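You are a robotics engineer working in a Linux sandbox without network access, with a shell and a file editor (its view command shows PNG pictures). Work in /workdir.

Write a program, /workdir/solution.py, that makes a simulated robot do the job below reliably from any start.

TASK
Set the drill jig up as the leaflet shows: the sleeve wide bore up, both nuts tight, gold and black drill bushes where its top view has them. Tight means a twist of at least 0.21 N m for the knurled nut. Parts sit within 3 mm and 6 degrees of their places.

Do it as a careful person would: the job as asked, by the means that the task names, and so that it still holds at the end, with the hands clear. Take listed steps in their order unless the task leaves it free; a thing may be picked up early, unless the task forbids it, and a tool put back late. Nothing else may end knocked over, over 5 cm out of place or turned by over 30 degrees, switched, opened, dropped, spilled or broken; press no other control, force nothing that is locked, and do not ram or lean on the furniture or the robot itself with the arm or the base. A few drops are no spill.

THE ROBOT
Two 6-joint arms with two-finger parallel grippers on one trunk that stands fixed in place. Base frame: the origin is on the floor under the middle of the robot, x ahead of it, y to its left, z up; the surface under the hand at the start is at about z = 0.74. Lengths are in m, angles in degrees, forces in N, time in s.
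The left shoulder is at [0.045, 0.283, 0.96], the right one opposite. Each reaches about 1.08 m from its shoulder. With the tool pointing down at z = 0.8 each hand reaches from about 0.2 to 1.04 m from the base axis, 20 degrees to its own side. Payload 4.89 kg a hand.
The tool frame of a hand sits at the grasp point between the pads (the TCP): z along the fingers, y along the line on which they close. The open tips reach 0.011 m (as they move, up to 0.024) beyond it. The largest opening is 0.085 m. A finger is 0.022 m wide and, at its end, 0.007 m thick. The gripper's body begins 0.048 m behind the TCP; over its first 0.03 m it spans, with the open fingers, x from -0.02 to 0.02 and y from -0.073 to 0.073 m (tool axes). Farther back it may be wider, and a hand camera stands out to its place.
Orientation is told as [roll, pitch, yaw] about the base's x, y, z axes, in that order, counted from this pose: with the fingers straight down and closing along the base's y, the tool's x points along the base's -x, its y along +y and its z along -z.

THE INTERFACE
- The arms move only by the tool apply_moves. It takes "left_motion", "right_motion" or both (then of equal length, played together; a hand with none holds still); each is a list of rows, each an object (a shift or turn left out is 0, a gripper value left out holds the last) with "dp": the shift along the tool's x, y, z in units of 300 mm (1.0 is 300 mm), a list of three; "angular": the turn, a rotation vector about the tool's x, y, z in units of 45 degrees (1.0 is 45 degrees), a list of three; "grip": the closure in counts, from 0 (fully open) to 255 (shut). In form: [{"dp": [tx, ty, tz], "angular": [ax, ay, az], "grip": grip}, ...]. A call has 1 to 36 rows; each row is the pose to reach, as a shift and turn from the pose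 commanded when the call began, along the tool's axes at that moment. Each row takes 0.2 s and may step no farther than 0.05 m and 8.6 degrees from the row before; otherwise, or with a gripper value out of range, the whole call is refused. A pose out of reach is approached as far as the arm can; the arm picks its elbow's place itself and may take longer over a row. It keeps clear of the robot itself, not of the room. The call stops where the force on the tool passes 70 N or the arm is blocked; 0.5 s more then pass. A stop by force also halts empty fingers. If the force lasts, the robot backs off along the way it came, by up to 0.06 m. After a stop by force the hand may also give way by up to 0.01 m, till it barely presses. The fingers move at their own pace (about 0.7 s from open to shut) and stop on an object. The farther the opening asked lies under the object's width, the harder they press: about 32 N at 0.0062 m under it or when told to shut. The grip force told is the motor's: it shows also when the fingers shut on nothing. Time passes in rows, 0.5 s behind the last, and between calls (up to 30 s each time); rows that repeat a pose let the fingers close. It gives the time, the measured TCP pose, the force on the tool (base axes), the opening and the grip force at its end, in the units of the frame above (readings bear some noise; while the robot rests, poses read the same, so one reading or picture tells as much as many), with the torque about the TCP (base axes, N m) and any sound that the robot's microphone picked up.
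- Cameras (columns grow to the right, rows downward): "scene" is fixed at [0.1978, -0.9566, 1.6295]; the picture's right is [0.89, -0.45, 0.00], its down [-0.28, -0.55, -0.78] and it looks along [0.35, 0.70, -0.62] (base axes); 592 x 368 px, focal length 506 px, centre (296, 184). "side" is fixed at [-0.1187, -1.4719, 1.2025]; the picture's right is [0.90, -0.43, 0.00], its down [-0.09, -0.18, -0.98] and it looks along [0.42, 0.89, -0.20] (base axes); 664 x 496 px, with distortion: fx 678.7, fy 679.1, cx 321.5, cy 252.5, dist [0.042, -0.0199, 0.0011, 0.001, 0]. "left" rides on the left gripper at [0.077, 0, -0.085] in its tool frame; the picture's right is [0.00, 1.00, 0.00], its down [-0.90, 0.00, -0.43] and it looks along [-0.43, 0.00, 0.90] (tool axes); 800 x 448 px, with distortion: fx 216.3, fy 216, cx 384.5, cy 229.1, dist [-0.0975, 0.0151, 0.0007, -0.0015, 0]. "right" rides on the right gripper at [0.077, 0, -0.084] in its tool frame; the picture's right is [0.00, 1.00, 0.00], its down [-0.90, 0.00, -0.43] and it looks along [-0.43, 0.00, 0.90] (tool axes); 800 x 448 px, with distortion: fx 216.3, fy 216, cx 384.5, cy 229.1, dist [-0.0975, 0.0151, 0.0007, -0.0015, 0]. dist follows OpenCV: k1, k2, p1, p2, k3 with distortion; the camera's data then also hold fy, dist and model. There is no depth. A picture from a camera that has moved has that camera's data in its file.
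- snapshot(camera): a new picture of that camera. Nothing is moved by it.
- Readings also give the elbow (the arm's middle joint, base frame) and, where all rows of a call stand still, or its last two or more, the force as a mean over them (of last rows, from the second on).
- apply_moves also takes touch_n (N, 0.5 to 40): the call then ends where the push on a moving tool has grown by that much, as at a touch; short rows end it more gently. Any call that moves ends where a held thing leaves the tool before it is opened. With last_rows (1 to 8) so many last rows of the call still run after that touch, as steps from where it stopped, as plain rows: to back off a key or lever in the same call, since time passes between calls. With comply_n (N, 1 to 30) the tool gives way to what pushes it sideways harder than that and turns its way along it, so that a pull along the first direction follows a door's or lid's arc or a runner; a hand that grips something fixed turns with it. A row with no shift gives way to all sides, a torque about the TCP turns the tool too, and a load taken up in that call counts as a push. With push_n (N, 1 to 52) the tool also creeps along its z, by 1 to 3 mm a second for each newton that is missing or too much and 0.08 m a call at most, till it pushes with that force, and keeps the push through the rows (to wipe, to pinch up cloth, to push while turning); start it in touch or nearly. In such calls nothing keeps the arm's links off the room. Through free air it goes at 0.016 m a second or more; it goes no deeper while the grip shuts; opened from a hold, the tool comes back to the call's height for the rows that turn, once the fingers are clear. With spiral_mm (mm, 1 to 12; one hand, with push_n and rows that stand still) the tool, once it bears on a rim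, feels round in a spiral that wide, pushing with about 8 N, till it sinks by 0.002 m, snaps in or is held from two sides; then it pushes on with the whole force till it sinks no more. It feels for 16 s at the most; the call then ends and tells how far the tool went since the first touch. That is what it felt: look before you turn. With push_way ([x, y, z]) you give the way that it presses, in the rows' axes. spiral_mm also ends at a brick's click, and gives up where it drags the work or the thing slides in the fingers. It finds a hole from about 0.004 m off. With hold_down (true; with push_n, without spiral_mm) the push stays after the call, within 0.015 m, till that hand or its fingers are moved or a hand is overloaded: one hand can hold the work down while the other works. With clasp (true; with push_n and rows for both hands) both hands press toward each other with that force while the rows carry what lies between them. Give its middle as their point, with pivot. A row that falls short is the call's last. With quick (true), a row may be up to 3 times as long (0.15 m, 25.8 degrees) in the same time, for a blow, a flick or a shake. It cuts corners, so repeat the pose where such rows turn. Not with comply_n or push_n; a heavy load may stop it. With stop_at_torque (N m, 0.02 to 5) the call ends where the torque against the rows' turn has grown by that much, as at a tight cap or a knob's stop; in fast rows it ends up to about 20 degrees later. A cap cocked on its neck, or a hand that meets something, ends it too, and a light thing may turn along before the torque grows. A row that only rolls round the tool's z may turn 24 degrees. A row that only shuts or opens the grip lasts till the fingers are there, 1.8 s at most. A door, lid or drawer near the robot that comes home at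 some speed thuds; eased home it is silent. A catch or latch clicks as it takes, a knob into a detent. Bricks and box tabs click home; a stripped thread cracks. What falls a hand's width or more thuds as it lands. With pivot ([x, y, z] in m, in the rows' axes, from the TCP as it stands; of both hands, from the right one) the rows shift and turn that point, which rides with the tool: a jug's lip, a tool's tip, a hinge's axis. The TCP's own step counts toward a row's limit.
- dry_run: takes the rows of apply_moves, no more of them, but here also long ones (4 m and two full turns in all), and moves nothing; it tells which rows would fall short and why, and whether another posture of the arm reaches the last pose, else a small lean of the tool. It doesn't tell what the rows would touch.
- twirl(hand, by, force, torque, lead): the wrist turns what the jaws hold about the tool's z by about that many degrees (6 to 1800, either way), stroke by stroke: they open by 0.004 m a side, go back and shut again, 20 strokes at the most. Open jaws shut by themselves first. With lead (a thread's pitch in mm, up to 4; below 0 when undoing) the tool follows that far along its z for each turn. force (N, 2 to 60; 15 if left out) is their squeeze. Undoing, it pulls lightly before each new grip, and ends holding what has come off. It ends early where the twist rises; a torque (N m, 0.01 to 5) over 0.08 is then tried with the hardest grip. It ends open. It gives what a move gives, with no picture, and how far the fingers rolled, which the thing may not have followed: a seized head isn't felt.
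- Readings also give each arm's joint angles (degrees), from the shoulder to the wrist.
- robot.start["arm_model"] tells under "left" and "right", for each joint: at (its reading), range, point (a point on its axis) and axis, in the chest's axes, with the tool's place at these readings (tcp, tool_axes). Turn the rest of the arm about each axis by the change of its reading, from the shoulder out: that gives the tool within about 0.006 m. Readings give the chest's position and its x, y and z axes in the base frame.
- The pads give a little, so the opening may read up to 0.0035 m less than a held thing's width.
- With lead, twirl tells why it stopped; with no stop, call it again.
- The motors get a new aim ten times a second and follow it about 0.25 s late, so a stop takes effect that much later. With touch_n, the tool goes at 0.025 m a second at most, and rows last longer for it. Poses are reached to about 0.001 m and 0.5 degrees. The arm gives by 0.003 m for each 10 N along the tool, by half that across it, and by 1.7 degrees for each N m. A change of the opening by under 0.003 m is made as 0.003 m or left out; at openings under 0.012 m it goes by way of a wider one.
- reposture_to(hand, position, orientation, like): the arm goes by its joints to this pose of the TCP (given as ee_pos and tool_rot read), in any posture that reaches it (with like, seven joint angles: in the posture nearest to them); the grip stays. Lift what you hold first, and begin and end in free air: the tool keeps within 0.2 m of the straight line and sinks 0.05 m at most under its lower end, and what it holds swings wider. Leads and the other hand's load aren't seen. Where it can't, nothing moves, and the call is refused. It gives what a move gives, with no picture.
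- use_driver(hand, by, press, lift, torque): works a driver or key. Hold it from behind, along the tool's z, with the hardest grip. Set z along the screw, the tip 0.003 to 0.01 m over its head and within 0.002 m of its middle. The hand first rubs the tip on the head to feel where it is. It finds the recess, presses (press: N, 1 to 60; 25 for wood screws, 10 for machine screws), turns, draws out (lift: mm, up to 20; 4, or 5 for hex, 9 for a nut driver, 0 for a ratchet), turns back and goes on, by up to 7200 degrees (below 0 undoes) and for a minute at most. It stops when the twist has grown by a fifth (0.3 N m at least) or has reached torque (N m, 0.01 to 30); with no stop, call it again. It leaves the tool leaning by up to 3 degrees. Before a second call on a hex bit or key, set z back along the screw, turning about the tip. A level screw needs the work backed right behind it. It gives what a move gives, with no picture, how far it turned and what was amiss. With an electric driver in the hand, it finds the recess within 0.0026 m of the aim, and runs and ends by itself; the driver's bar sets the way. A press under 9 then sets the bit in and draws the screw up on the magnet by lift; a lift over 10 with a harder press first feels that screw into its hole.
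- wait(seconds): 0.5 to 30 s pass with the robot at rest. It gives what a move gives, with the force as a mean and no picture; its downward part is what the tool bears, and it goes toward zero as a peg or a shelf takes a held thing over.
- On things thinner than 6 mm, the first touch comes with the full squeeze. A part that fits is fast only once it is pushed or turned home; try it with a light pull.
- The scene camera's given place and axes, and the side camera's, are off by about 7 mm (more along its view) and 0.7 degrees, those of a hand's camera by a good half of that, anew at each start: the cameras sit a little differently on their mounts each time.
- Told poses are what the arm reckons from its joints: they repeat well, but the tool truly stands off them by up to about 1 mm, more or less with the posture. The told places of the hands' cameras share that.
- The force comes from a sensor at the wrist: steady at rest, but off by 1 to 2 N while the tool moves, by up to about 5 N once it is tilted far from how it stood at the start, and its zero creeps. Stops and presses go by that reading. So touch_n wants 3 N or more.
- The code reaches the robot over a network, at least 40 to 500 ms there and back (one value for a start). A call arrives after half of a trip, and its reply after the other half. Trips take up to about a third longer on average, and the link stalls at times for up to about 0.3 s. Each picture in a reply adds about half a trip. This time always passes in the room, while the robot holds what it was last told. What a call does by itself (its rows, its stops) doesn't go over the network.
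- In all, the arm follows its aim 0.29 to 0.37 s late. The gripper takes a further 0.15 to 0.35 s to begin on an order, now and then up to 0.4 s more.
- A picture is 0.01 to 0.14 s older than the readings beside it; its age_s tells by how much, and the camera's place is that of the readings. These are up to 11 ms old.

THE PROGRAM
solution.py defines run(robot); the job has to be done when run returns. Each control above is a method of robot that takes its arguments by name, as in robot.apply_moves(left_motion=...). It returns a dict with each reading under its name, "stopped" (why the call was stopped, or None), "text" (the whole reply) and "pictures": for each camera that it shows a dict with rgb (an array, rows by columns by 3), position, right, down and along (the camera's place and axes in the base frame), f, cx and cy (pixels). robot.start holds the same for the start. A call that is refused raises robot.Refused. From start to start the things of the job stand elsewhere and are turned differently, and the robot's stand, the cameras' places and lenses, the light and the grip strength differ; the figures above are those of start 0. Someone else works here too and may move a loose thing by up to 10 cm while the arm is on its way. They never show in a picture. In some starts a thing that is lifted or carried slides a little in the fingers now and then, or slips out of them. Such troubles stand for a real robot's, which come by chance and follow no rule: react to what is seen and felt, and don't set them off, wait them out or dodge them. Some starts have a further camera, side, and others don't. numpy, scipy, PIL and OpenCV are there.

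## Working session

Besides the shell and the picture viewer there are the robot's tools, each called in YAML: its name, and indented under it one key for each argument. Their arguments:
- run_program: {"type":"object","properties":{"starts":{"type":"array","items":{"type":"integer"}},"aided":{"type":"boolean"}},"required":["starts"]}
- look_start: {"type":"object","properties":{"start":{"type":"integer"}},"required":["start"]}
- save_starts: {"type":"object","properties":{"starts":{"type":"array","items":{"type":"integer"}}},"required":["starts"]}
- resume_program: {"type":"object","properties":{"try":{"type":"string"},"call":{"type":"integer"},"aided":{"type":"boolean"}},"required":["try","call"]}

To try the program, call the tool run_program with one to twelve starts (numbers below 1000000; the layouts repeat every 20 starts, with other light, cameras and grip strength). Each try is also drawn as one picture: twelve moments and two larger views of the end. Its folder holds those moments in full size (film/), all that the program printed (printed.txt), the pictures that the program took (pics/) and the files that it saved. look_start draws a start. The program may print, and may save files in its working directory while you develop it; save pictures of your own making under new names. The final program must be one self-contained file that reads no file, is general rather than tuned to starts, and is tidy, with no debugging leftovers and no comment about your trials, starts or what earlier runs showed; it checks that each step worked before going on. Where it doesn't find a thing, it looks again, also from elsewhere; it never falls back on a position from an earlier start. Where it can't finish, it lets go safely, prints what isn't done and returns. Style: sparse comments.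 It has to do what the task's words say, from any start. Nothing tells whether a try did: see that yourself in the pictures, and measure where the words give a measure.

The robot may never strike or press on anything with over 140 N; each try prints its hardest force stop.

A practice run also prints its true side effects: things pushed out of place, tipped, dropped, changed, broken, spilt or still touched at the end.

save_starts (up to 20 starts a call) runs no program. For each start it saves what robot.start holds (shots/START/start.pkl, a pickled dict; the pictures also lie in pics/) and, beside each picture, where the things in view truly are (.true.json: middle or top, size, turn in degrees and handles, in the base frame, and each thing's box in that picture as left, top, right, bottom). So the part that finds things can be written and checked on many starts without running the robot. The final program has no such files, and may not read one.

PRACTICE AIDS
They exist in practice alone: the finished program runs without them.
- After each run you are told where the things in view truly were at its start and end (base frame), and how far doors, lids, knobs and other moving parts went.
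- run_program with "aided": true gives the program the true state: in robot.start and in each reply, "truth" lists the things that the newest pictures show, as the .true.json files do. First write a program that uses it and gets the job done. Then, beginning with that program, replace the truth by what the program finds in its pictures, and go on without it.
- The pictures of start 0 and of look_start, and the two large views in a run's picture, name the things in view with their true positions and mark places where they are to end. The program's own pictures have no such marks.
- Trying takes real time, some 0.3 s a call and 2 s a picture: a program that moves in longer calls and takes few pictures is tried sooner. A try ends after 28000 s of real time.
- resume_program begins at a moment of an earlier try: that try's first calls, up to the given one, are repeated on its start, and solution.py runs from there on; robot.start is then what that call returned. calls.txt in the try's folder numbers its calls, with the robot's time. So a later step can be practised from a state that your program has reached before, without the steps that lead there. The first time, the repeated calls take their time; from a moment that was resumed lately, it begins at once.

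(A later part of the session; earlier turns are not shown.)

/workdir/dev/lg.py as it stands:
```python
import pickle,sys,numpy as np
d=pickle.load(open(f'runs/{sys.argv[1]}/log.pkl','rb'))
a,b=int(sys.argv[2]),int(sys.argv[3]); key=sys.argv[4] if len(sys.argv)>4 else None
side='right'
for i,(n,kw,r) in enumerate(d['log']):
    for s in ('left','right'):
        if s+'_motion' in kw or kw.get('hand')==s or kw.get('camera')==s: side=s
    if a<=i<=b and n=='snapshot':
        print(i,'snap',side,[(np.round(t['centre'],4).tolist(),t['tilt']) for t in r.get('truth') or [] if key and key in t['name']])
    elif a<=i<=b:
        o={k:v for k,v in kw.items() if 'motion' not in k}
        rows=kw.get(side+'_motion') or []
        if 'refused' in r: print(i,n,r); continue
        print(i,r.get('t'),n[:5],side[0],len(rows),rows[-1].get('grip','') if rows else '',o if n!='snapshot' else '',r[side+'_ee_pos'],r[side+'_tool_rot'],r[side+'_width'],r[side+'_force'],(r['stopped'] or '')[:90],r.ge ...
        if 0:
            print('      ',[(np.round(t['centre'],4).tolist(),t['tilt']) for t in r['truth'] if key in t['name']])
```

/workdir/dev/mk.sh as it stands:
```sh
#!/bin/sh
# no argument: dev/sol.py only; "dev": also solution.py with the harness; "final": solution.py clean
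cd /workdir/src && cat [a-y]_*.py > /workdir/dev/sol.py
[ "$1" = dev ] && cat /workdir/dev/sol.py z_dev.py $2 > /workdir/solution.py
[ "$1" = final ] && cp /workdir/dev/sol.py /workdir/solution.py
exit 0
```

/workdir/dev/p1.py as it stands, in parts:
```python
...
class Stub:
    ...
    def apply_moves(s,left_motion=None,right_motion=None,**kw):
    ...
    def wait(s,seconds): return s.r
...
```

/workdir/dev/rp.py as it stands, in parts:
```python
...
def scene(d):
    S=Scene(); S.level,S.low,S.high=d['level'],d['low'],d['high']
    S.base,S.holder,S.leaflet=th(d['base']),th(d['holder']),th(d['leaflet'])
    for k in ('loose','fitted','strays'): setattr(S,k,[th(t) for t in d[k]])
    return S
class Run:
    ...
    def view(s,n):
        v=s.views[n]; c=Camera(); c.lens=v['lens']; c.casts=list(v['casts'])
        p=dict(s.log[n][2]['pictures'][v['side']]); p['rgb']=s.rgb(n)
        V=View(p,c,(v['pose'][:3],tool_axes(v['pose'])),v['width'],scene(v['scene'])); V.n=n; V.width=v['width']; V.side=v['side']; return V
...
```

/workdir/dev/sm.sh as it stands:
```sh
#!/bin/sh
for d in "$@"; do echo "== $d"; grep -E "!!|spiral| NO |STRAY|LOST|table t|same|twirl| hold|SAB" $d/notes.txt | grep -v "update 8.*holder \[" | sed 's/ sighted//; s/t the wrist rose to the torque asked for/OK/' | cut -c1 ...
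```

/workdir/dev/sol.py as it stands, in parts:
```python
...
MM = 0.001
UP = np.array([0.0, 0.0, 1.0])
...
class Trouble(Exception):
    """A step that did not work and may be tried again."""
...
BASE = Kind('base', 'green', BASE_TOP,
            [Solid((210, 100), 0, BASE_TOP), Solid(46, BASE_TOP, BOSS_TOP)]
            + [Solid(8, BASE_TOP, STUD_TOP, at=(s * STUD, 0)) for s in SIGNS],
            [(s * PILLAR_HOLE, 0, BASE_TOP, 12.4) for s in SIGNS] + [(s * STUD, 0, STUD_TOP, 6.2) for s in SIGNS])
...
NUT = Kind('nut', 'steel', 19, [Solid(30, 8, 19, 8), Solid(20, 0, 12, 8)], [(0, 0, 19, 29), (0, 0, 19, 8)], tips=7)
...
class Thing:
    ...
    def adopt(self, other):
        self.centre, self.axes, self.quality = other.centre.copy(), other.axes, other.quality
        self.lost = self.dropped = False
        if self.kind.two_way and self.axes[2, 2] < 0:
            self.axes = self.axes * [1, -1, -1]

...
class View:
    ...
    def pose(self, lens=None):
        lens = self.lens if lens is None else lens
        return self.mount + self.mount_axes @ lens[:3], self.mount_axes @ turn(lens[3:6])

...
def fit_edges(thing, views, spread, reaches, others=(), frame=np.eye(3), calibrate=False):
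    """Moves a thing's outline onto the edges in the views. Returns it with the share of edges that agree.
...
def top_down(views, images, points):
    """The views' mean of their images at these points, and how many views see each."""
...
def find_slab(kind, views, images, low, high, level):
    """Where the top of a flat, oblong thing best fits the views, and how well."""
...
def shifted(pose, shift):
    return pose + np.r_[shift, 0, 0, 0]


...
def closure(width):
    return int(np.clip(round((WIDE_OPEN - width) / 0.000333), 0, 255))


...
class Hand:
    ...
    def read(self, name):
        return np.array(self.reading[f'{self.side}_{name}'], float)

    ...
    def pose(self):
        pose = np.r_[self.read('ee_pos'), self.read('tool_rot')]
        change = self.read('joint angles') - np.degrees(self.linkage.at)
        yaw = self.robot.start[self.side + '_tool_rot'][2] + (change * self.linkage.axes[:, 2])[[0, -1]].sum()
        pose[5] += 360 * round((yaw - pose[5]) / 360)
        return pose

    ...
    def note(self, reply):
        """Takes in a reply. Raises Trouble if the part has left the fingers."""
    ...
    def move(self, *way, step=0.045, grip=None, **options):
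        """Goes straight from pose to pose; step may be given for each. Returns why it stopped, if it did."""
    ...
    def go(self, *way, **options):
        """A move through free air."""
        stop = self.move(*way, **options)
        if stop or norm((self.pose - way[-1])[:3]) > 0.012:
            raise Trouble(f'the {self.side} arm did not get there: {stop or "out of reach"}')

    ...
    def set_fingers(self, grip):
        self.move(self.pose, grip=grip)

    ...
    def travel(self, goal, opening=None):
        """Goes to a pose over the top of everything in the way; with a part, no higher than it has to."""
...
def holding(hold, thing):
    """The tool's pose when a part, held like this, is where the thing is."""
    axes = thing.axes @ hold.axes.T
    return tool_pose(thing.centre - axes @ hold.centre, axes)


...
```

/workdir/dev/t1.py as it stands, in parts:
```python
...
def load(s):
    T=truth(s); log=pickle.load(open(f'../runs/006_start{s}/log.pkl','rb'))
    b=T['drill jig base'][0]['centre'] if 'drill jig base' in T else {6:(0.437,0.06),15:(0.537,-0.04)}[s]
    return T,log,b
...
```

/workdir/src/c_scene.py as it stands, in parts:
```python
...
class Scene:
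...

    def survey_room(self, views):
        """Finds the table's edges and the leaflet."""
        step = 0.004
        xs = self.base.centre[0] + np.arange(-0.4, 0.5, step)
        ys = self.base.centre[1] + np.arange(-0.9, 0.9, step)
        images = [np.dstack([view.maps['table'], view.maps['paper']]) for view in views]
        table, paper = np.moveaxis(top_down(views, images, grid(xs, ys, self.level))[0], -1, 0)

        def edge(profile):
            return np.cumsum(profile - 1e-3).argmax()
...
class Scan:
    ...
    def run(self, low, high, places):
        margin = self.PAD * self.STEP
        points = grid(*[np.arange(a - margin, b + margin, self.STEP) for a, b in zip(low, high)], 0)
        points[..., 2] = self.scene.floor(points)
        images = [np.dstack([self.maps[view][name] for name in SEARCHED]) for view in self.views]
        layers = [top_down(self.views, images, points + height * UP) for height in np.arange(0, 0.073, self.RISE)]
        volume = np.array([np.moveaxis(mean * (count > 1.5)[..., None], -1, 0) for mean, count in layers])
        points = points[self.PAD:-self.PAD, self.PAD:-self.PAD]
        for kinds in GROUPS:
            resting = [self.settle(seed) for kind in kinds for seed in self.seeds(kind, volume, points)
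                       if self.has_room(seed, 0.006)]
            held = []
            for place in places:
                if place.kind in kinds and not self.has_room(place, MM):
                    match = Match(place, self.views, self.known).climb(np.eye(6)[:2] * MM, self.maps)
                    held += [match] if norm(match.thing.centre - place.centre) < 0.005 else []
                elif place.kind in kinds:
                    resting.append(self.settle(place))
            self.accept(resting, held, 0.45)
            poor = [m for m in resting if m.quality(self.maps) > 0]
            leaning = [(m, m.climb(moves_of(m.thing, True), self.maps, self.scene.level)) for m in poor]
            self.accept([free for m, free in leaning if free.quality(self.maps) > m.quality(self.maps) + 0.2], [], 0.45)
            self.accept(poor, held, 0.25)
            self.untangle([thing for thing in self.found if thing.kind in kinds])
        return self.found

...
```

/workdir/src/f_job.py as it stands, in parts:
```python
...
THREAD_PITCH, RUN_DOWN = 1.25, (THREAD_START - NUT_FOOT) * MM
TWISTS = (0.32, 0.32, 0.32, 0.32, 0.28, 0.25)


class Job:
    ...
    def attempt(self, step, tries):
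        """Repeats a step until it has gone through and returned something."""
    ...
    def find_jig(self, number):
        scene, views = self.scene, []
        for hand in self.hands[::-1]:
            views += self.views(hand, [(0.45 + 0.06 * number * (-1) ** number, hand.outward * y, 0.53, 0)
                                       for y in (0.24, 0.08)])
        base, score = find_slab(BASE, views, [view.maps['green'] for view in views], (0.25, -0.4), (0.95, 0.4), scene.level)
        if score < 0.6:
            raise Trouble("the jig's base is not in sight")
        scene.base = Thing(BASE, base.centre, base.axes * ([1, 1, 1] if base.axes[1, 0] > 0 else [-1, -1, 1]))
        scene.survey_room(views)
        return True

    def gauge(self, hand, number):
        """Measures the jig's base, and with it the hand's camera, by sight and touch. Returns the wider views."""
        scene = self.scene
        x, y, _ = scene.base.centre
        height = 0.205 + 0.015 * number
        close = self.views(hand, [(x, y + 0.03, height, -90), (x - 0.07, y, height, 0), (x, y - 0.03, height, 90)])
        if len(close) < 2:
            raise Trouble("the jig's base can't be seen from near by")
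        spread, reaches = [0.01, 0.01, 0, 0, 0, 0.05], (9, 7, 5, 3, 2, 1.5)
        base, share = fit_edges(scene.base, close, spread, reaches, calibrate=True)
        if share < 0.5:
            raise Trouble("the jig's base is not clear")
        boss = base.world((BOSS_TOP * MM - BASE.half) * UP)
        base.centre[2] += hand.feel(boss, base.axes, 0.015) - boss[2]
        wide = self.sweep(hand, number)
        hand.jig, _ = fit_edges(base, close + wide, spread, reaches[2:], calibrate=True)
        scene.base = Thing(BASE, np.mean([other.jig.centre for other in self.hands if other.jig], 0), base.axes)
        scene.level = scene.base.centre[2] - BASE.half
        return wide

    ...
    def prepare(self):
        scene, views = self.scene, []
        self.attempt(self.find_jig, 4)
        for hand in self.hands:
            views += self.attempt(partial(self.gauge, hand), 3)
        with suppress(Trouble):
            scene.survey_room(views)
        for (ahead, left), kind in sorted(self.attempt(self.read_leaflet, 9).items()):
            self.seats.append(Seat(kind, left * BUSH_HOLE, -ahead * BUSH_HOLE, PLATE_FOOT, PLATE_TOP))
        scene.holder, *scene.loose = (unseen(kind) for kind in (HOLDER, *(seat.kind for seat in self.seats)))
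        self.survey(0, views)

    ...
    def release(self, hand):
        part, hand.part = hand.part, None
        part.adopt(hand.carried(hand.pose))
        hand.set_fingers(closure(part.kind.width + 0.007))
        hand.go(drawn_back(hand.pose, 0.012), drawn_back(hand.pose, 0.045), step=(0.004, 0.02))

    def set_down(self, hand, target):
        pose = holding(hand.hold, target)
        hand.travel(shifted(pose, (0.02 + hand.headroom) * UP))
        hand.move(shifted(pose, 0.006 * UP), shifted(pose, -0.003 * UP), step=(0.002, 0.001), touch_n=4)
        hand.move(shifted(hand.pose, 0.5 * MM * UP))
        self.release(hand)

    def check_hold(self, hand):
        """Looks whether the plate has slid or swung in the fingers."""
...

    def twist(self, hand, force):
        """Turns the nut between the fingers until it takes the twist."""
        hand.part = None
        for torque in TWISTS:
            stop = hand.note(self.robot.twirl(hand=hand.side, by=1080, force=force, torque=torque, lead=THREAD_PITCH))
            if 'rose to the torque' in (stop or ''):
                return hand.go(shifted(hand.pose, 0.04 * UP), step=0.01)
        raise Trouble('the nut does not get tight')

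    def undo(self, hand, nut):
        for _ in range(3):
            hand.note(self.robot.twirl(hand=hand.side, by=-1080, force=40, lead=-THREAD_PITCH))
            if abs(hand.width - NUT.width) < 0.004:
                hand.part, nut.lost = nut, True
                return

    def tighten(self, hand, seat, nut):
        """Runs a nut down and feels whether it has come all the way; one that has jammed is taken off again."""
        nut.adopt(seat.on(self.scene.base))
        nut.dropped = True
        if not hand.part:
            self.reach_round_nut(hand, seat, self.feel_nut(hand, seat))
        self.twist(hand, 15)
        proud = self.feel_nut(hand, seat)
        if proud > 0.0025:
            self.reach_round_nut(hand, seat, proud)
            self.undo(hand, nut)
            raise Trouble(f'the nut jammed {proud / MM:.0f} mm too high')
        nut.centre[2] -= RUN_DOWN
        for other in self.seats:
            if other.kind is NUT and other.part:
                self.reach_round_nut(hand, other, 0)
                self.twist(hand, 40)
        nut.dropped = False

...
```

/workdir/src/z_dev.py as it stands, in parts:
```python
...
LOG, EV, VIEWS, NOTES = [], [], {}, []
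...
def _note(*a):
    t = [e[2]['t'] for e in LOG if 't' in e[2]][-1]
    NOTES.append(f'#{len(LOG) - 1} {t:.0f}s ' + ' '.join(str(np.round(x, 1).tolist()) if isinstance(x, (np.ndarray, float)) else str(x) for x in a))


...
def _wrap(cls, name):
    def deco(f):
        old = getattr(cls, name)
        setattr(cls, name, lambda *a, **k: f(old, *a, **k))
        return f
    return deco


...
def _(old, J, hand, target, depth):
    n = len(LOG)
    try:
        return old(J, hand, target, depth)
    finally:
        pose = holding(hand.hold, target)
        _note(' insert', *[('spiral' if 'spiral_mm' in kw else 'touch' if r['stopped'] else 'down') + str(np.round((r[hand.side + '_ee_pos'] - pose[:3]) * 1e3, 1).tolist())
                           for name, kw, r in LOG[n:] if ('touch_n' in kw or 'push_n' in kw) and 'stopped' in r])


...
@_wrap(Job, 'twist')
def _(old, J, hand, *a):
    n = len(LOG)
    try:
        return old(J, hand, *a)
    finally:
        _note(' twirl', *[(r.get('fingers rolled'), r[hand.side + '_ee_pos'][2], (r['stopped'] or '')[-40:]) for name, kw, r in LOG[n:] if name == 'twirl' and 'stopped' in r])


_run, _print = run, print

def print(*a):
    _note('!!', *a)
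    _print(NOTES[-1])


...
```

```bash
cd /workdir && cat > solution.py <<'E'
import numpy as np
def run(robot):
    s='right'
    def show(tag,r):
        print(tag, r['t'], r[s+'_ee_pos'], r[s+'_tool_rot'], r[s+'_torque'], r[s+'_force'], r[s+'_width'], r[s+'_grasp_force'], r.get('fingers rolled'), r['stopped'], r.get('sound',''))
    def mv(rows, **k):
        return robot.apply_moves(**{s+'_motion':rows}, **k)
    r=robot.twirl(hand=s, by=1080, force=15, torque=0.08, lead=1.25); show('twirl',r)
    print(r['text'][-400:])
    back=r[s+'_tool_rot'][2]-60
    n=int(abs(back)//20)+1
    r=mv([{'angular':[0,0,back/45*(i+1)/n]} for i in range(n)]); show('back',r)
    r=mv([{'grip':255}]); show('shut',r)
    r=robot.wait(seconds=1); show('wait',r)
    for k in range(40):
        r=mv([{'angular':[0,0,3/45]}]); show('step',r)
    r=robot.wait(seconds=1); show('wait',r)
    r=mv([{'grip':120}]); show('open',r)
    r=mv([{'angular':[0,0,-100/45*(i+1)/5]} for i in range(5)]); show('back',r)
    r=mv([{'grip':255}]); show('shut',r)
    r=mv([{'angular':[0,0,1.5/45*(i+1)]} for i in range(20)], stop_at_torque=0.25); show('stroke',r)
    r=robot.wait(seconds=1); show('wait',r)
    r=mv([{'angular':[0,0,1.5/45*(i+1)]} for i in range(20)]); show('stroke',r)
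    r=robot.wait(seconds=1); show('wait',r)
    r=mv([{'grip':120}]); show('open',r)
E
```

```text
(no output)
```

resume_program:
  try: "008_start4"
  call: 287
  aided: true

```text
start 4: the program ran to its end; ended at 843 s after 53 calls; force stops 0; side effects: none; picture: runs/009_start4/film.png
truly, at the start (base frame, m): undrilled steel sleeve middle [0.531, 0.069, 0.757], turned 15.0 degrees; jig plate middle [0.61, 0.307, 0.747], turned 152.0 degrees; guide pillar middle [0.706, -0.23, 0.779], turned -89.0 degrees; spacer middle [0.5, 0.16, 0.757], turned -54.0 degrees; thick washer middle [0.709, -0.312, 0.77], turned -89.0 degrees; guide pillar middle [0.707, -0.27, 0.779], turned -89.0 degrees; spacer middle [0.789, 0.094, 0.757], turned 42.0 degrees; thick washer middle [0.71, -0.352, 0.77], turned -89.0 degrees; drill bush middle [0.788, -0.32, 0.753], turned 101.0 degrees; drill bush middle [0.588, -0.327, 0.753], turned 116.0 degrees; drill bush middle [0.715, -0.407, 0.753], turned -72.0 degrees; drill bush middle [0.544, -0.026, 0.753], turned 81.0 degrees; knurled nut middle [0.825, -0.025, 0.75], turned -67.0 degrees; knurled nut middle [0.787, -0.393, 0.75], turned 30.0 degrees; jig parts holder middle [0.685, -0.29, 0.754], turned -89.0 degrees; drill jig base middle [0.687, -0.04, 0.784], turned -90.0 degrees
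truly, at the end (base frame, m): undrilled steel sleeve middle [0.687, -0.04, 0.782], turned 48.0 degrees; jig plate middle [0.687, -0.04, 0.806], turned 90.0 degrees; guide pillar middle [0.687, 0.043, 0.782], turned -12.0 degrees; spacer middle [0.687, 0.013, 0.781], turned -84.0 degrees; thick washer middle [0.687, -0.091, 0.815], turned -14.0 degrees; guide pillar middle [0.687, -0.123, 0.782], turned -89.0 degrees; spacer middle [0.687, -0.092, 0.781], turned 13.0 degrees; thick washer middle [0.687, 0.012, 0.815], turned -14.0 degrees; drill bush middle [0.788, -0.32, 0.753], turned 101.0 degrees; drill bush middle [0.588, -0.327, 0.753], turned 116.0 degrees; drill bush middle [0.715, -0.407, 0.753], turned -72.0 degrees; drill bush middle [0.544, -0.026, 0.753], turned 81.0 degrees; knurled nut middle [0.687, -0.092, 0.826], turned -97.0 degrees; knurled nut middle [0.787, -0.393, 0.75], turned 30.0 degrees; drill jig base middle [0.687, -0.04, 0.784], turned -90.0 degrees; jig parts holder middle [0.685, -0.29, 0.754], turned -89.0 degrees
.8498] [0.7, -0.7, -26.7] [0.16, 0.06, 0.2] [0.6, -1.5, -0.5] 0.03 24.0 None None 
step 812.0 [0.6873, -0.0919, 0.8498] [0.6, -0.8, -29.7] [0.05, -0.01, 0.17] [0.0, -0.6, -1.1] 0.03 23.6 None None 
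step 813.0 [0.6873, -0.0919, 0.8498] [0.6, -0.8, -33.0] [0.15, 0.02, 0.12] [0.0, -1.2, -0.7] 0.0296 24.1 None None 
step 814.0 [0.6873, -0.0919, 0.8498] [0.6, -0.8, -35.8] [0.09, -0.01, 0.14] [0.4, -0.7, -0.9] 0.0296 24.1 None None 
step 815.0 [0.6873, -0.0921, 0.8498] [0.9, -0.6, -38.8] [0.08, 0.02, 0.21] [0.1, -1.5, -0.9] 0.0293 23.4 None None 
step 816.0 [0.6872, -0.092, 0.8498] [0.8, -0.6, -41.7] [0.11, 0.01, 0.28] [0.0, -1.1, -0.6] 0.0296 23.9 None None 
step 817.1 [0.6872, -0.092, 0.8498] [0.7, -0.6, -44.6] [0.15, -0.01, 0.29] [0.1, -1.0, -0.4] 0.0296 23.7 None None 
step 818.1 [0.687, -0.092, 0.8498] [0.9, -0.7, -48.0] [0.08, 0.06, 0.21] [-0.5, -1.3, -0.9] 0.03 23.5 None None 
step 819.1 [0.6871, -0.0921, 0.8498] [0.9, -0.7, -50.7] [0.09, 0.04, 0.17] [0.6, -1.1, -1.1] 0.03 24.0 None None 
step 820.1 [0.6871, -0.092, 0.8497] [0.8, -0.4, -54.0] [0.11, 0.05, 0.14] [0.7, -1.1, -0.9] 0.03 23.2 None None 
step 821.3 [0.6871, -0.0922, 0.8498] [1.1, -0.4, -57.2] [0.17, -0.08, -0.03] [-3.5, -3.1, -0.6] 0.0296 23.7 None None 
step 822.4 [0.6871, -0.0921, 0.8497] [0.8, -0.5, -60.2] [0.03, 0.02, 0.09] [-1.1, -3.9, -0.2] 0.0296 23.6 None None 
wait 824.1 [0.6871, -0.0921, 0.8498] [0.8, -0.5, -60.2] [0.02, 0.13, 0.04] [-0.2, -3.8, -0.2] 0.0296 23.8 None None 
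open 825.5 [0.6875, -0.0918, 0.8499] [1.3, -0.4, -60.2] [0.13, -0.04, -0.02] [-0.2, -0.7, -0.8] 0.0449 0.0 None None 
back 827.3 [0.6873, -0.0916, 0.85] [-0.7, -1.1, 39.8] [0.12, -0.02, -0.01] [0.0, -0.7, -0.6] 0.0449 0.0 None None 
shut 828.7 [0.6871, -0.0913, 0.85] [-0.6, -1.0, 39.7] [0.05, -0.02, -0.02] [-0.1, -0.1, -0.6] 0.03 23.6 None None 
stroke 833.2 [0.6871, -0.0914, 0.85] [-0.3, -0.9, 24.4] [0.13, 0.01, -0.14] [0.0, -0.8, -1.0] 0.0296 24.3 None stopped in row 11 (right hand): the torque grew by the amount asked; the commanded pose is now the measured one 
wait 835.0 [0.6871, -0.0914, 0.85] [-0.3, -0.9, 24.7] [0.27, 0.08, -0.05] [0.0, -1.7, -1.0] 0.0296 24.0 None None 
stroke 839.8 [0.6871, -0.0916, 0.8498] [0.1, -1.0, -4.8] [0.18, 0.04, 0.23] [0.3, -1.2, -0.7] 0.03 23.5 None None 
wait 841.5 [0.6871, -0.0916, 0.8498] [0.1, -1.0, -5.1] [0.14, 0.0, 0.13] [0.9, -0.2, -0.9] 0.03 23.7 None None 
open 843.1 [0.6871, -0.0916, 0.8498] [0.1, -1.0, -5.1] [0.17, -0.03, 0.0] [-0.1, -1.0, -1.1] 0.0452 0.0 None None
```

```bash
cd /workdir && cat runs/009_start4/printed.txt | awk '{$3="";$4="";$5=""; print}' | cut -c1-150 | head -60
```

```text
twirl 775.4    [0.1, -1.1, 9.4] [0.16, 0.09, -0.01] [0.6, -1.1, -0.7] 0.0449 0.0 203.0 the twist at the wrist rose to the torque asked for
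force: [0.49,   
right_torque: [0.16,   
right_width: 0.0449   
right_grasp_force: 0.0   
right_joint angles:    84.6, 123.1, 90.1, 7.3]
right_elbow: [0.305,   
chest position:   
chest axes:    [0.0, 1.0, 0.0], [0.0, 0.0, 1.0]]
fingers rolled:   
strokes: 4   
stopped: the    wrist rose to the torque asked for
back 776.8    [-0.6, -0.8, 59.9] [0.13, 0.04, 0.0] [0.4, -0.7, -1.1] 0.0449 0.0 None None
shut 779.1    [-0.5, -0.8, 59.7] [0.14, 0.02, -0.01] [-1.5, 0.2, -0.8] 0.0296 23.9 None None
wait 780.8    [-0.5, -0.8, 59.7] [0.11, 0.0, 0.0] [-1.8, 0.5, -1.1] 0.0296 23.6 None None
step 781.8    [-0.5, -0.7, 57.1] [0.09, 0.06, 0.08] [-0.4, -0.5, -0.8] 0.0296 24.0 None None
step 782.8    [-0.5, -0.7, 54.1] [0.11, 0.04, 0.07] [0.1, -0.9, -0.5] 0.0296 24.0 None None
step 783.8    [-0.5, -0.7, 51.2] [0.21, 0.07, 0.1] [0.5, -1.3, -0.9] 0.0296 23.8 None None
step 784.9    [-0.4, -0.7, 48.2] [0.09, -0.01, 0.12] [0.3, -0.5, -1.1] 0.0296 24.0 None None
step 785.9    [-0.4, -1.1, 45.1] [0.13, 0.06, 0.14] [0.2, -0.9, -1.3] 0.0296 24.1 None None
step 786.9    [-0.4, -1.1, 42.1] [0.18, 0.07, 0.15] [0.5, -1.2, -0.6] 0.0296 24.0 None None
step 788.0    [-0.4, -1.1, 39.0] [0.14, 0.06, 0.18] [0.5, -0.9, -1.2] 0.0296 24.0 None None
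step 789.0    [-0.4, -1.1, 36.1] [0.19, 0.0, 0.2] [0.2, -1.2, -1.0] 0.0296 23.9 None None
step 790.1    [-0.3, -1.1, 33.4] [0.18, 0.04, 0.22] [0.5, -1.2, -0.9] 0.0296 23.8 None None
step 791.1    [-0.3, -1.1, 30.5] [0.15, 0.08, 0.26] [0.6, -1.1, -1.0] 0.0296 24.1 None None
step 792.1    [-0.3, -1.1, 27.2] [0.19, 0.03, 0.31] [0.5, -1.5, -0.8] 0.0296 24.1 None None
step 793.1    [-0.3, -1.1, 24.4] [0.16, 0.08, 0.22] [0.7, -0.9, -0.9] 0.03 23.8 None None
step 794.2    [-0.2, -1.1, 21.0] [0.16, 0.06, 0.22] [0.6, -1.1, -1.0] 0.03 23.8 None None
step 795.2    [-0.2, -1.1, 18.0] [0.11, 0.09, 0.17] [0.7, -0.9, -0.7] 0.03 23.8 None None
step 796.2    [-0.2, -1.1, 15.0] [0.17, 0.03, 0.13] [0.2, -0.9, -0.9] 0.03 23.6 None None
step 797.2    [-0.2, -1.1, 12.1] [0.13, -0.05, 0.13] [-0.2, -0.8, -0.8] 0.0296 23.8 None None
step 798.2    [-0.2, -1.1, 9.2] [0.17, 0.06, 0.21] [0.4, -1.2, -0.7] 0.0293 23.9 None None
step 799.3    [-0.1, -1.0, 6.5] [0.1, 0.06, 0.3] [0.4, -0.9, -0.8] 0.0296 23.9 None None
step 800.3    [-0.1, -1.0, 3.5] [0.09, 0.02, 0.3] [0.7, -0.3, -0.8] 0.0296 24.3 None None
step 801.3    [0.2, -1.4, 0.1] [0.14, 0.05, 0.22] [0.6, -1.4, -1.0] 0.03 23.3 None None
step 802.4    [0.5, -1.1, -2.7] [0.19, -0.01, 0.21] [-0.1, -1.6, -0.8] 0.03 24.5 None None
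step 803.4    [0.4, -1.2, -5.8] [0.09, 0.05, 0.17] [0.5, -1.0, -0.4] 0.03 24.5 None None
step 804.5    [0.4, -1.2, -8.8] [0.1, 0.05, 0.14] [0.5, -0.7, -0.5] 0.03 24.1 None None
step 805.5    [0.4, -1.2, -12.0] [0.12, 0.01, 0.1] [0.1, -0.9, -0.5] 0.0296 23.6 None None
step 806.5    [0.5, -0.9, -15.0] [0.12, -0.01, 0.16] [0.6, -1.2, -0.5] 0.0293 23.4 None None
step 807.5    [0.4, -0.9, -17.9] [0.08, 0.03, 0.24] [0.4, -0.8, -0.8] 0.0296 24.2 None None
step 808.5    [0.4, -0.9, -20.5] [0.23, 0.05, 0.3] [0.2, -1.6, -0.3] 0.0296 24.1 None None
step 809.6    [0.4, -0.9, -23.5] [0.15, 0.01, 0.21] [0.0, -1.1, -0.9] 0.03 23.9 None None
step 810.9    [0.7, -0.7, -26.7] [0.16, 0.06, 0.2] [0.6, -1.5, -0.5] 0.03 24.0 None None
step 812.0    [0.6, -0.8, -29.7] [0.05, -0.01, 0.17] [0.0, -0.6, -1.1] 0.03 23.6 None None
step 813.0    [0.6, -0.8, -33.0] [0.15, 0.02, 0.12] [0.0, -1.2, -0.7] 0.0296 24.1 None None
step 814.0    [0.6, -0.8, -35.8] [0.09, -0.01, 0.14] [0.4, -0.7, -0.9] 0.0296 24.1 None None
step 815.0    [0.9, -0.6, -38.8] [0.08, 0.02, 0.21] [0.1, -1.5, -0.9] 0.0293 23.4 None None
step 816.0    [0.8, -0.6, -41.7] [0.11, 0.01, 0.28] [0.0, -1.1, -0.6] 0.0296 23.9 None None
step 817.1    [0.7, -0.6, -44.6] [0.15, -0.01, 0.29] [0.1, -1.0, -0.4] 0.0296 23.7 None None
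step 818.1    [0.9, -0.7, -48.0] [0.08, 0.06, 0.21] [-0.5, -1.3, -0.9] 0.03 23.5 None None
step 819.1    [0.9, -0.7, -50.7] [0.09, 0.04, 0.17] [0.6, -1.1, -1.1] 0.03 24.0 None None
step 820.1    [0.8, -0.4, -54.0] [0.11, 0.05, 0.14] [0.7, -1.1, -0.9] 0.03 23.2 None None
step 821.3    [1.1, -0.4, -57.2] [0.17, -0.08, -0.03] [-3.5, -3.1, -0.6] 0.0296 23.7 None None
step 822.4    [0.8, -0.5, -60.2] [0.03, 0.02, 0.09] [-1.1, -3.9, -0.2] 0.0296 23.6 None None
wait 824.1    [0.8, -0.5, -60.2] [0.02, 0.13, 0.04] [-0.2, -3.8, -0.2] 0.0296 23.8 None None
open 825.5    [1.3, -0.4, -60.2] [0.13, -0.04, -0.02] [-0.2, -0.7, -0.8] 0.0449 0.0 None None
back 827.3    [-0.7, -1.1, 39.8] [0.12, -0.02, -0.01] [0.0, -0.7, -0.6] 0.0449 0.0 None None
shut 828.7    [-0.6, -1.0, 39.7] [0.05, -0.02, -0.02] [-0.1, -0.1, -0.6] 0.03 23.6 None None
stroke 833.2    [-0.3, -0.9, 24.4] [0.13, 0.01, -0.14] [0.0, -0.8, -1.0] 0.0296 24.3 None stopped in row 11 (right hand): the torque grew by the amoun
```

```bash
cd /workdir && grep -n -E "pillar|insert|!!" runs/008_start4/notes.txt | head -24 | cut -c1-220; python3 - <<'E'
import pickle
d=pickle.load(open(f'runs/008_start4/log.pkl','rb'))
k=[i for i,e in enumerate(d['log']) if 'spiral_mm' in e[1]]
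print(k)
for i in k[:2]:
    print(d['log'][i][2]['stopped'], {a:b for a,b in d['log'][i][2].items() if a.startswith('right') or not a.startswith(('left','chest','truth','pic','text'))})
E
```

```text
3:#50 111s update 7 5.3s holder [0.685, -0.29, 0.75] t0 q0.00; sleeve [0.53, 0.068, 0.757] t0 q0.94; pillar [0.708, -0.27, 0.779] t0 q0.82; pillar [0.707, -0.23, 0.779] t0 q0.81; spacer [0.5, 0.16, 0.757] t0 q0.92; space
7:#58 136s !! Trying again: the sleeve is no longer where it was.
12:#83 187s  insert touch[-0.1, -0.1, 3.1] spiral[-0.3, 0.6, 2.0]
15:#92 205s PLAN pillar q0.90 err[0.7, 0.4, -0.1] tilt0/0 right [0.0, 0.0, -60.0] [0.0, 0.0, -60.0] seat
16:#94 209s  sighted pillar [0.1, -0.2, 0.0] err[0.8, 0.2, -0.1] tilt0/0
17:#108 268s  insert touch[-0.1, -0.0, 16.6] spiral[0.6, -2.3, 12.5] spiral[-0.5, -1.8, 8.3]
18:#108 268s !! Trying again: the pillar did not go in.
20:#121 292s PLAN pillar q0.86 err[0.7, 0.3, -0.1] tilt0/0 right [0.0, 0.0, -60.0] [0.0, 0.0, -60.0] seat
21:#123 297s  sighted pillar [-0.3, -0.1, 0.0] err[0.4, 0.2, -0.1] tilt0/0
22:#135 319s  insert down[-0.3, -0.6, -0.3]
23:#138 323s  sighted pillar [0.2, 0.2, 0.0] err[0.7, 0.8, -0.0] tilt0/0
24:#142 329s update 2 0.1s pillar [0.54, -0.179, 0.774] t0 q0.93
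25:#142 329s PLAN pillar q0.93 err[0.1, -0.3, -0.1] tilt0/0 right [0.0, 0.0, 60.0] [0.0, 0.0, 60.0] seat
26:#144 333s  sighted pillar [-0.4, 0.5, 0.0] err[-0.3, 0.2, -0.1] tilt0/0
27:#156 358s  insert down[-0.6, 0.0, -0.1]
28:#159 361s  sighted pillar [-0.2, 0.5, 0.0] err[0.2, 1.1, -0.0] tilt0/0
32:#179 407s  insert down[0.0, -0.1, 0.4]
37:#200 448s  insert down[0.4, 0.3, -0.2]
43:#223 490s  insert down[0.2, -0.3, -0.1]
48:#244 534s  insert down[-0.1, -0.1, 1.0]
53:#264 575s  insert touch[0.6, -0.0, 14.6] spiral[-1.0, -0.8, 1.8]
58:#285 609s  insert touch[0.1, -0.2, -0.6]
64:#309 822s  insert touch[-0.2, -0.4, 0.0]
71:#340 1199s  insert touch[0.6, -0.0, 13.7] spiral[-1.2, -0.3, -1.0]
[83, 107, 108, 264, 340, 398]
stopped in row 3 (left hand): it sank and bears again, or is held from two sides; the commanded pose is now the measured one {'stopped': 'stopped in row 3 (left hand): it sank and bears again, or is held from two sides; the commanded pose is now the measured one', 't': 187.3, 'right_ee_pos': [0.3599, -0.3314, 1.3389], 'right_tool_rot': [0.2, -0.2, 0.2], 'right_force': [0.5, 0.3, 0.0], 'right_mean force': [0.24, -0.19, -0.12], 'right_torque': [-0.04, 0.07, 0.0], 'right_width': 0.085, 'right_grasp_force': 0.1, 'right_joint angles': [-9.1, -19.7, 0.0, 75.5, 56.0, 89.7, -9.3], 'right_elbow': [-0.0799, -0.3897, 1.3599], 'the left tool went since the first touch': [-0.0004, 0.0006, -0.0009], 'stopped in row 3 (left hand)': 'it sank and bears again, or is held from two sides; the commanded pose is now the measured one'}
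None {'stopped': None, 't': 251.3, 'right_ee_pos': [0.6881, -0.1247, 0.831], 'right_tool_rot': [0.3, 0.0, -60.6], 'right_force': [0.5, 0.8, 5.8], 'right_mean force': [-0.38, -0.39, 7.11], 'right_torque': [0.1, -0.02, 0.01], 'right_width': 0.0121, 'right_grasp_force': 24.1, 'right_joint angles': [14.0, 37.5, 0.0, 87.4, 125.2, 89.9, 74.6], 'right_elbow': [0.3088, -0.3501, 1.2968], "right joints allow a turn about the tool's z of": [100.0, -240.0], 'the right tool went since the first touch': [0.0008, -0.0023, -0.004]}
```

```bash
cd /workdir && grep -h " insert" runs/00[78]_*/notes.txt | grep spiral | cut -c1-200
```

```text
#73 170s  insert touch[-0.3, -0.5, 9.8] spiral[-1.1, 1.3, 2.6] spiral[-1.7, 1.3, 2.3]
#180 409s  insert touch[0.1, -0.4, 8.6] spiral[7.6, 6.1, 8.7] spiral[12.2, 3.7, 8.1]
#365 1085s  insert touch[-0.1, 0.5, 13.0] spiral[0.0, 1.5, -0.0]
#431 1205s  insert touch[0.7, 0.7, 5.3] spiral[1.5, 1.2, 5.5]
#69 179s  insert touch[0.1, 1.0, 3.8] spiral[-1.1, 1.3, -0.9]
#187 342s  insert touch[0.1, 0.6, 6.3] spiral[-0.2, 0.8, -0.4]
#278 689s  insert touch[0.2, 0.0, 2.7] spiral[-0.1, -0.7, -0.5]
#346 1032s  insert touch[0.0, -0.1, 13.9] spiral[-1.3, -0.1, 0.3]
#368 1123s  insert touch[0.4, -0.1, 13.9] spiral[-1.6, 0.6, 0.2]
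#389 1173s  insert touch[-0.5, 0.5, 12.2] spiral[-1.1, 0.9, 0.8]
#102 214s  insert touch[-0.6, 0.3, 16.0] spiral[-0.3, -2.7, 15.2] spiral[1.4, -5.2, -0.9]
#255 494s  insert touch[0.0, 0.0, 16.0] spiral[1.5, -0.3, 1.7]
#314 766s  insert touch[0.0, -0.1, 3.0] spiral[0.8, -1.4, -1.0]
#366 1033s  insert touch[0.0, 0.6, 13.7] spiral[0.8, -0.7, -0.2]
#387 1096s  insert touch[0.5, 0.2, 13.7] spiral[3.3, 0.6, 13.2] spiral[0.7, -5.5, -0.4]
#474 1337s  insert touch[0.4, 0.1, 16.6] spiral[3.3, 0.1, 16.2] spiral[-1.3, 2.3, 15.9]
#503 1408s  insert touch[-0.2, -0.6, 16.4] spiral[-0.8, -2.3, 2.6] spiral[-1.3, -1.8, 2.6]
#525 1455s  insert touch[0.1, -0.4, 13.9] spiral[1.9, -0.8, 0.3]
#83 187s  insert touch[-0.1, -0.1, 3.1] spiral[-0.3, 0.6, 2.0]
#108 268s  insert touch[-0.1, -0.0, 16.6] spiral[0.6, -2.3, 12.5] spiral[-0.5, -1.8, 8.3]
#264 575s  insert touch[0.6, -0.0, 14.6] spiral[-1.0, -0.8, 1.8]
#340 1199s  insert touch[0.6, -0.0, 13.7] spiral[-1.2, -0.3, -1.0]
#398 1323s  insert touch[0.6, -0.0, 13.9] spiral[-1.4, 0.5, -1.1]
#296 995s  insert touch[0.3, -0.1, 13.3] spiral[0.1, 1.2, 0.0]
#317 1037s  insert touch[-0.1, -0.6, 13.6] spiral[-0.3, 1.2, -0.1]
#338 1081s  insert touch[-0.2, 1.0, 11.4] spiral[-1.2, 1.2, -0.1]
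```

```bash
cd /workdir && python3 dev/lg.py 008_start4 92 121 pillar | cut -c1-230
```

```text
92 snap right [([0.706, -0.23, 0.779], 0), ([0.707, -0.27, 0.779], 0)]
93 208.8 apply r 10 180 {} [0.7071, -0.2291, 0.8603] [0.1, 0.0, -60.0] 0.0257 [0.5, -0.3, 0.1]   
94 snap right [([0.706, -0.23, 0.779], 0), ([0.707, -0.27, 0.779], 0)]
95 210.4 apply r 2  {} [0.7063, -0.2298, 0.8508] [0.1, 0.0, -59.9] 0.0257 [0.1, -0.2, 0.3]   
96 211.7 apply r 2  {} [0.7069, -0.2308, 0.8494] [-0.4, 0.0, -59.9] 0.0257 [0.1, -0.4, 0.3]   
97 212.9 apply r 2  {} [0.7072, -0.2293, 0.8509] [0.1, 0.0, -59.9] 0.0257 [0.1, -0.5, -0.1]   
98 220.5 apply r 13  {'touch_n': 6} [0.7068, -0.2299, 0.8153] [0.1, 0.0, -59.9] 0.0257 [0.3, -0.2, 0.1]   
99 222.1 apply r 1 255 {} [0.7068, -0.2298, 0.8154] [0.1, 0.0, -60.4] 0.0121 [0.4, -0.2, 0.3]   
100 224.0 apply r 5  {'touch_n': 25} [0.7067, -0.2294, 0.8356] [0.1, 0.0, -60.4] 0.0117 [0.2, -0.6, -0.8]   
101 225.0 apply r 1  {} [0.7068, -0.2293, 0.8595] [0.1, 0.0, -60.4] 0.0117 [0.1, -0.6, -0.9]   
102 227.2 apply r 7  {} [0.6866, -0.1228, 0.8524] [0.1, 0.1, -60.0] 0.0117 [0.3, -0.6, 0.0]   
103 228.4 apply r 2  {} [0.6878, -0.1222, 0.843] [0.1, 0.1, -60.0] 0.0117 [-0.1, -0.7, -0.6]   
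104 229.7 apply r 2  {} [0.6878, -0.122, 0.8415] [-0.3, 0.0, -60.0] 0.0117 [0.6, -0.3, -0.7]   
105 230.9 apply r 2  {} [0.6873, -0.1225, 0.8428] [-0.2, 0.0, -60.0] 0.0117 [1.3, 0.6, -0.7]   
106 233.9 apply r 20  {'touch_n': 8} [0.6874, -0.1224, 0.8351] [0.4, -0.4, -60.0] 0.0117 [0.6, 0.1, 0.8] stopped in row 11 (right hand): the force on the tool changed by as much as was asked; the  
107 251.3 apply r 3  {'push_n': 12, 'spiral_mm': 3, 'push_way': [0.006981260297961553, -0.006981090169572636, 0.9999512620046522]} [0.6881, -0.1247, 0.831] [0.3, 0.0, -60.6] 0.0121 [0.5, 0.8, 5.8]   
108 268.4 apply r 3  {'push_n': 12, 'spiral_mm': 5, 'push_way': [4.336808689942018e-19, -0.00523596383141958, 0.999986292247427]} [0.687, -0.1242, 0.8268] [0.5, -0.4, -61.5] 0.0117 [1.8, 0.4, 6.1]   
109 270.1 wait r 0  {'seconds': 1} [0.6869, -0.1241, 0.8268] [0.5, -0.4, -61.5] 0.0117 [1.8, 0.3, 6.2]   
110 271.4 apply r 2  {} [0.6862, -0.1238, 0.8635] [0.2, -0.3, -61.5] 0.0117 [0.4, -0.2, -0.9]   
111 274.5 apply r 11  {} [0.5408, -0.1794, 0.8309] [0.1, 0.1, -0.2] 0.0117 [0.6, -0.3, -0.3]   
112 277.0 apply r 18  {'touch_n': 4} [0.5413, -0.1802, 0.8189] [0.1, 0.1, 0.2] 0.0117 [0.5, -0.4, 0.5] stopped in row 9 (right hand): the force on the tool changed by as much as was asked; the   
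113 278.0 apply r 1  {} [0.5413, -0.1801, 0.8196] [0.1, 0.1, 0.2] 0.0117 [0.4, 0.0, -0.7]   
114 279.8 apply r 1 198 {} [0.5413, -0.1801, 0.8197] [0.1, 0.1, 0.2] 0.0187 [0.2, -0.7, 0.1]   
115 281.9 apply r 6  {} [0.5414, -0.1802, 0.8647] [0.2, 0.1, 0.2] 0.0187 [0.0, -0.4, -0.6]   
116 284.8 apply r 5  {'touch_n': 15} [0.5412, -0.1801, 0.914] [0.1, 0.1, 0.2] 0.0187 [0.3, -0.2, -0.2]   
117 286.5 wait r 0  {'seconds': 1} [0.5412, -0.1801, 0.914] [0.1, 0.1, 0.2] 0.0187 [0.3, 0.2, -0.5]   
118 289.1 apply r 9 0 {} [0.7091, -0.189, 0.8557] [-0.2, -0.2, 30.0] 0.0846 [0.3, -0.3, 0.5]   
119 snap right [([0.54, -0.179, 0.774], 0), ([0.707, -0.27, 0.779], 0)]
120 291.9 apply r 8 0 {} [0.7782, -0.3097, 0.8543] [-0.1, -0.2, 30.0] 0.0846 [0.3, 0.5, 0.0]   
121 snap right [([0.54, -0.179, 0.774], 0), ([0.707, -0.27, 0.779], 0)]
```

```bash
cd /workdir && python3 - <<'E'
import re
p='src/f_job.py'; s=open(p).read()
def rep(a,b):
    global s
    assert s.count(a)==1,(s.count(a),a)
    s=s.replace(a,b)
rep("TWISTS = (0.32, 0.32, 0.32, 0.32, 0.28, 0.25)\n","SNUG, TIGHT, FIRM = 0.12, 0.245, 0.32  # twists, N m\n")
rep("""        base, score = find_slab(BASE, views, [view.maps['green'] for view in views], (0.25, -0.4), (0.95, 0.4), scene.level)
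        if score < 0.6:
            raise Trouble("the jig's base is not in sight")
        scene.base = Thing(BASE, base.centre, base.axes * ([1, 1, 1] if base.axes[1, 0] > 0 else [-1, -1, 1]))
        scene.survey_room(views)
""","""        scene.base = scene.find_base(views)
        scene.survey_room(views)
""")
rep("""        height = 0.205 + 0.015 * number
""","""        height, hand.camera.lens[:] = 0.205 + 0.015 * number, 0
""")
rep("""        spread, reaches = [0.01, 0.01, 0, 0, 0, 0.05], (9, 7, 5, 3, 2, 1.5)
        base, share = fit_edges(scene.base, close, spread, reaches, calibrate=True)
        if share < 0.5:
""","""        base, spread = scene.find_base(close) if number else scene.base, [0.01, 0.01, 0, 0, 0, 0.05]
        base, share = fit_edges(base, close, spread, (24, 18, 13, 9, 6, 4, 2, 1.5), calibrate=True)
        if share < 0.75 - 0.1 * number:
""")
rep("close + wide, spread, reaches[2:], calibrate=True)","close + wide, spread, (5, 3, 2, 1.5), calibrate=True)")
rep("views += self.attempt(partial(self.gauge, hand), 3)","views += self.attempt(partial(self.gauge, hand), 4)")
rep("""        pose = holding(hand.hold, target)
        hand.travel(shifted(pose, (0.02 + hand.headroom) * UP))
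""","""        part, pose = hand.part, holding(hand.hold, target)
        hand.travel(shifted(pose, (0.02 + hand.headroom) * UP))
""")
rep("""        hand.move(shifted(hand.pose, 0.5 * MM * UP))
        self.release(hand)
""","""        hand.move(shifted(hand.pose, 0.5 * MM * UP))
        self.release(hand)
        part.adopt(target)
""")
a=s.index("    def twist(self, hand, force):"); b=s.index("    def undo(self")
s=s[:a]+'''    def pull_tight(self, hand):
        """Turns the nut on with the hardest grip, till it is firm or the fingers slip. Tells whether it is tight."""
        hand.go(np.r_[hand.pose[:3], 0, 0, np.clip(hand.pose[5], 0, 90)])
        zero, twists = hand.read('torque')[2], [0]
        hand.set_fingers(255)
        while len(twists) < 30 and max(twists) < FIRM and not (max(twists) > TIGHT and twists[-1] < max(twists) - 0.05):
            hand.go(hand.pose - [0, 0, 0, 0, 0, 2.5])
            twists.append(hand.read('torque')[2] - zero)
        hand.set_fingers(closure(NUT.width + 0.012))
        return max(twists) > TIGHT

    def twist(self, hand, snug=False):
        """Runs the nut between the fingers down, unless it is snug already, and tightens it."""
        hand.part = None
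        for _ in range(7):
            if snug and self.pull_tight(hand):
                return hand.go(shifted(hand.pose, 0.04 * UP), step=0.01)
            snug = hand.note(self.robot.twirl(hand=hand.side, by=1080, torque=SNUG, lead=THREAD_PITCH))
        raise Trouble('the nut does not get tight')

'''+s[b:]
rep("self.twist(hand, 15)","self.twist(hand)")
rep("self.twist(hand, 40)","self.twist(hand, snug=True)")
open(p,'w').write(s)

p='src/c_scene.py'; s=open(p).read()
rep('''    def survey_room(self, views):
''','''    def find_base(self, views):
        images = [view.maps['green'] for view in views]
        base, score = find_slab(BASE, views, images, (0.25, -0.4), (0.95, 0.4), self.level)
        if score < 0.6:
            raise Trouble("the jig's base is not in sight")
        return Thing(BASE, base.centre, base.axes * ([1, 1, 1] if base.axes[1, 0] > 0 else [-1, -1, 1]))

    def survey_room(self, views):
''')
rep("""        layers = [top_down(self.views, images, points + height * UP) for height in np.arange(0, 0.073, self.RISE)]
        volume = np.array([np.moveaxis(mean * (count > 1.5)[..., None], -1, 0) for mean, count in layers])
""","""        layers = (top_down(self.views, images, points + height * UP) for height in np.arange(0, 0.073, self.RISE))
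        volume = np.array([np.moveaxis(mean * (count > 1.5)[..., None], -1, 0) for mean, count in layers])
""")
open(p,'w').write(s)

p='src/z_dev.py'; s=open(p).read()
rep("""def _(old, J, hand, *a):
    n = len(LOG)
    try:
        return old(J, hand, *a)
    finally:
        _note(' twirl',""","""def _(old, J, hand, *a, **k):
    n = len(LOG)
    try:
        return old(J, hand, *a, **k)
    finally:
        _note(' twirl',""")
rep("_run, _print = run, print","""@_wrap(Job, 'pull_tight')
def _(old, J, hand):
    n = len(LOG)
    try:
        return old(J, hand)
    finally:
        _note(' pull', LOG[n + 1][2][hand.side + '_grasp_force'], *[round(100 * r[hand.side + '_torque'][2]) for name, kw, r in LOG[n:]])


_run, _print = run, print""")
open(p,'w').write(s)
E
sed -i 's/| hold|SAB/| hold| pull|SAB/' dev/sm.sh; dev/mk.sh dev; python3 -c "import ast;ast.parse(open('solution.py').read())"
```

```text
(no output)
```

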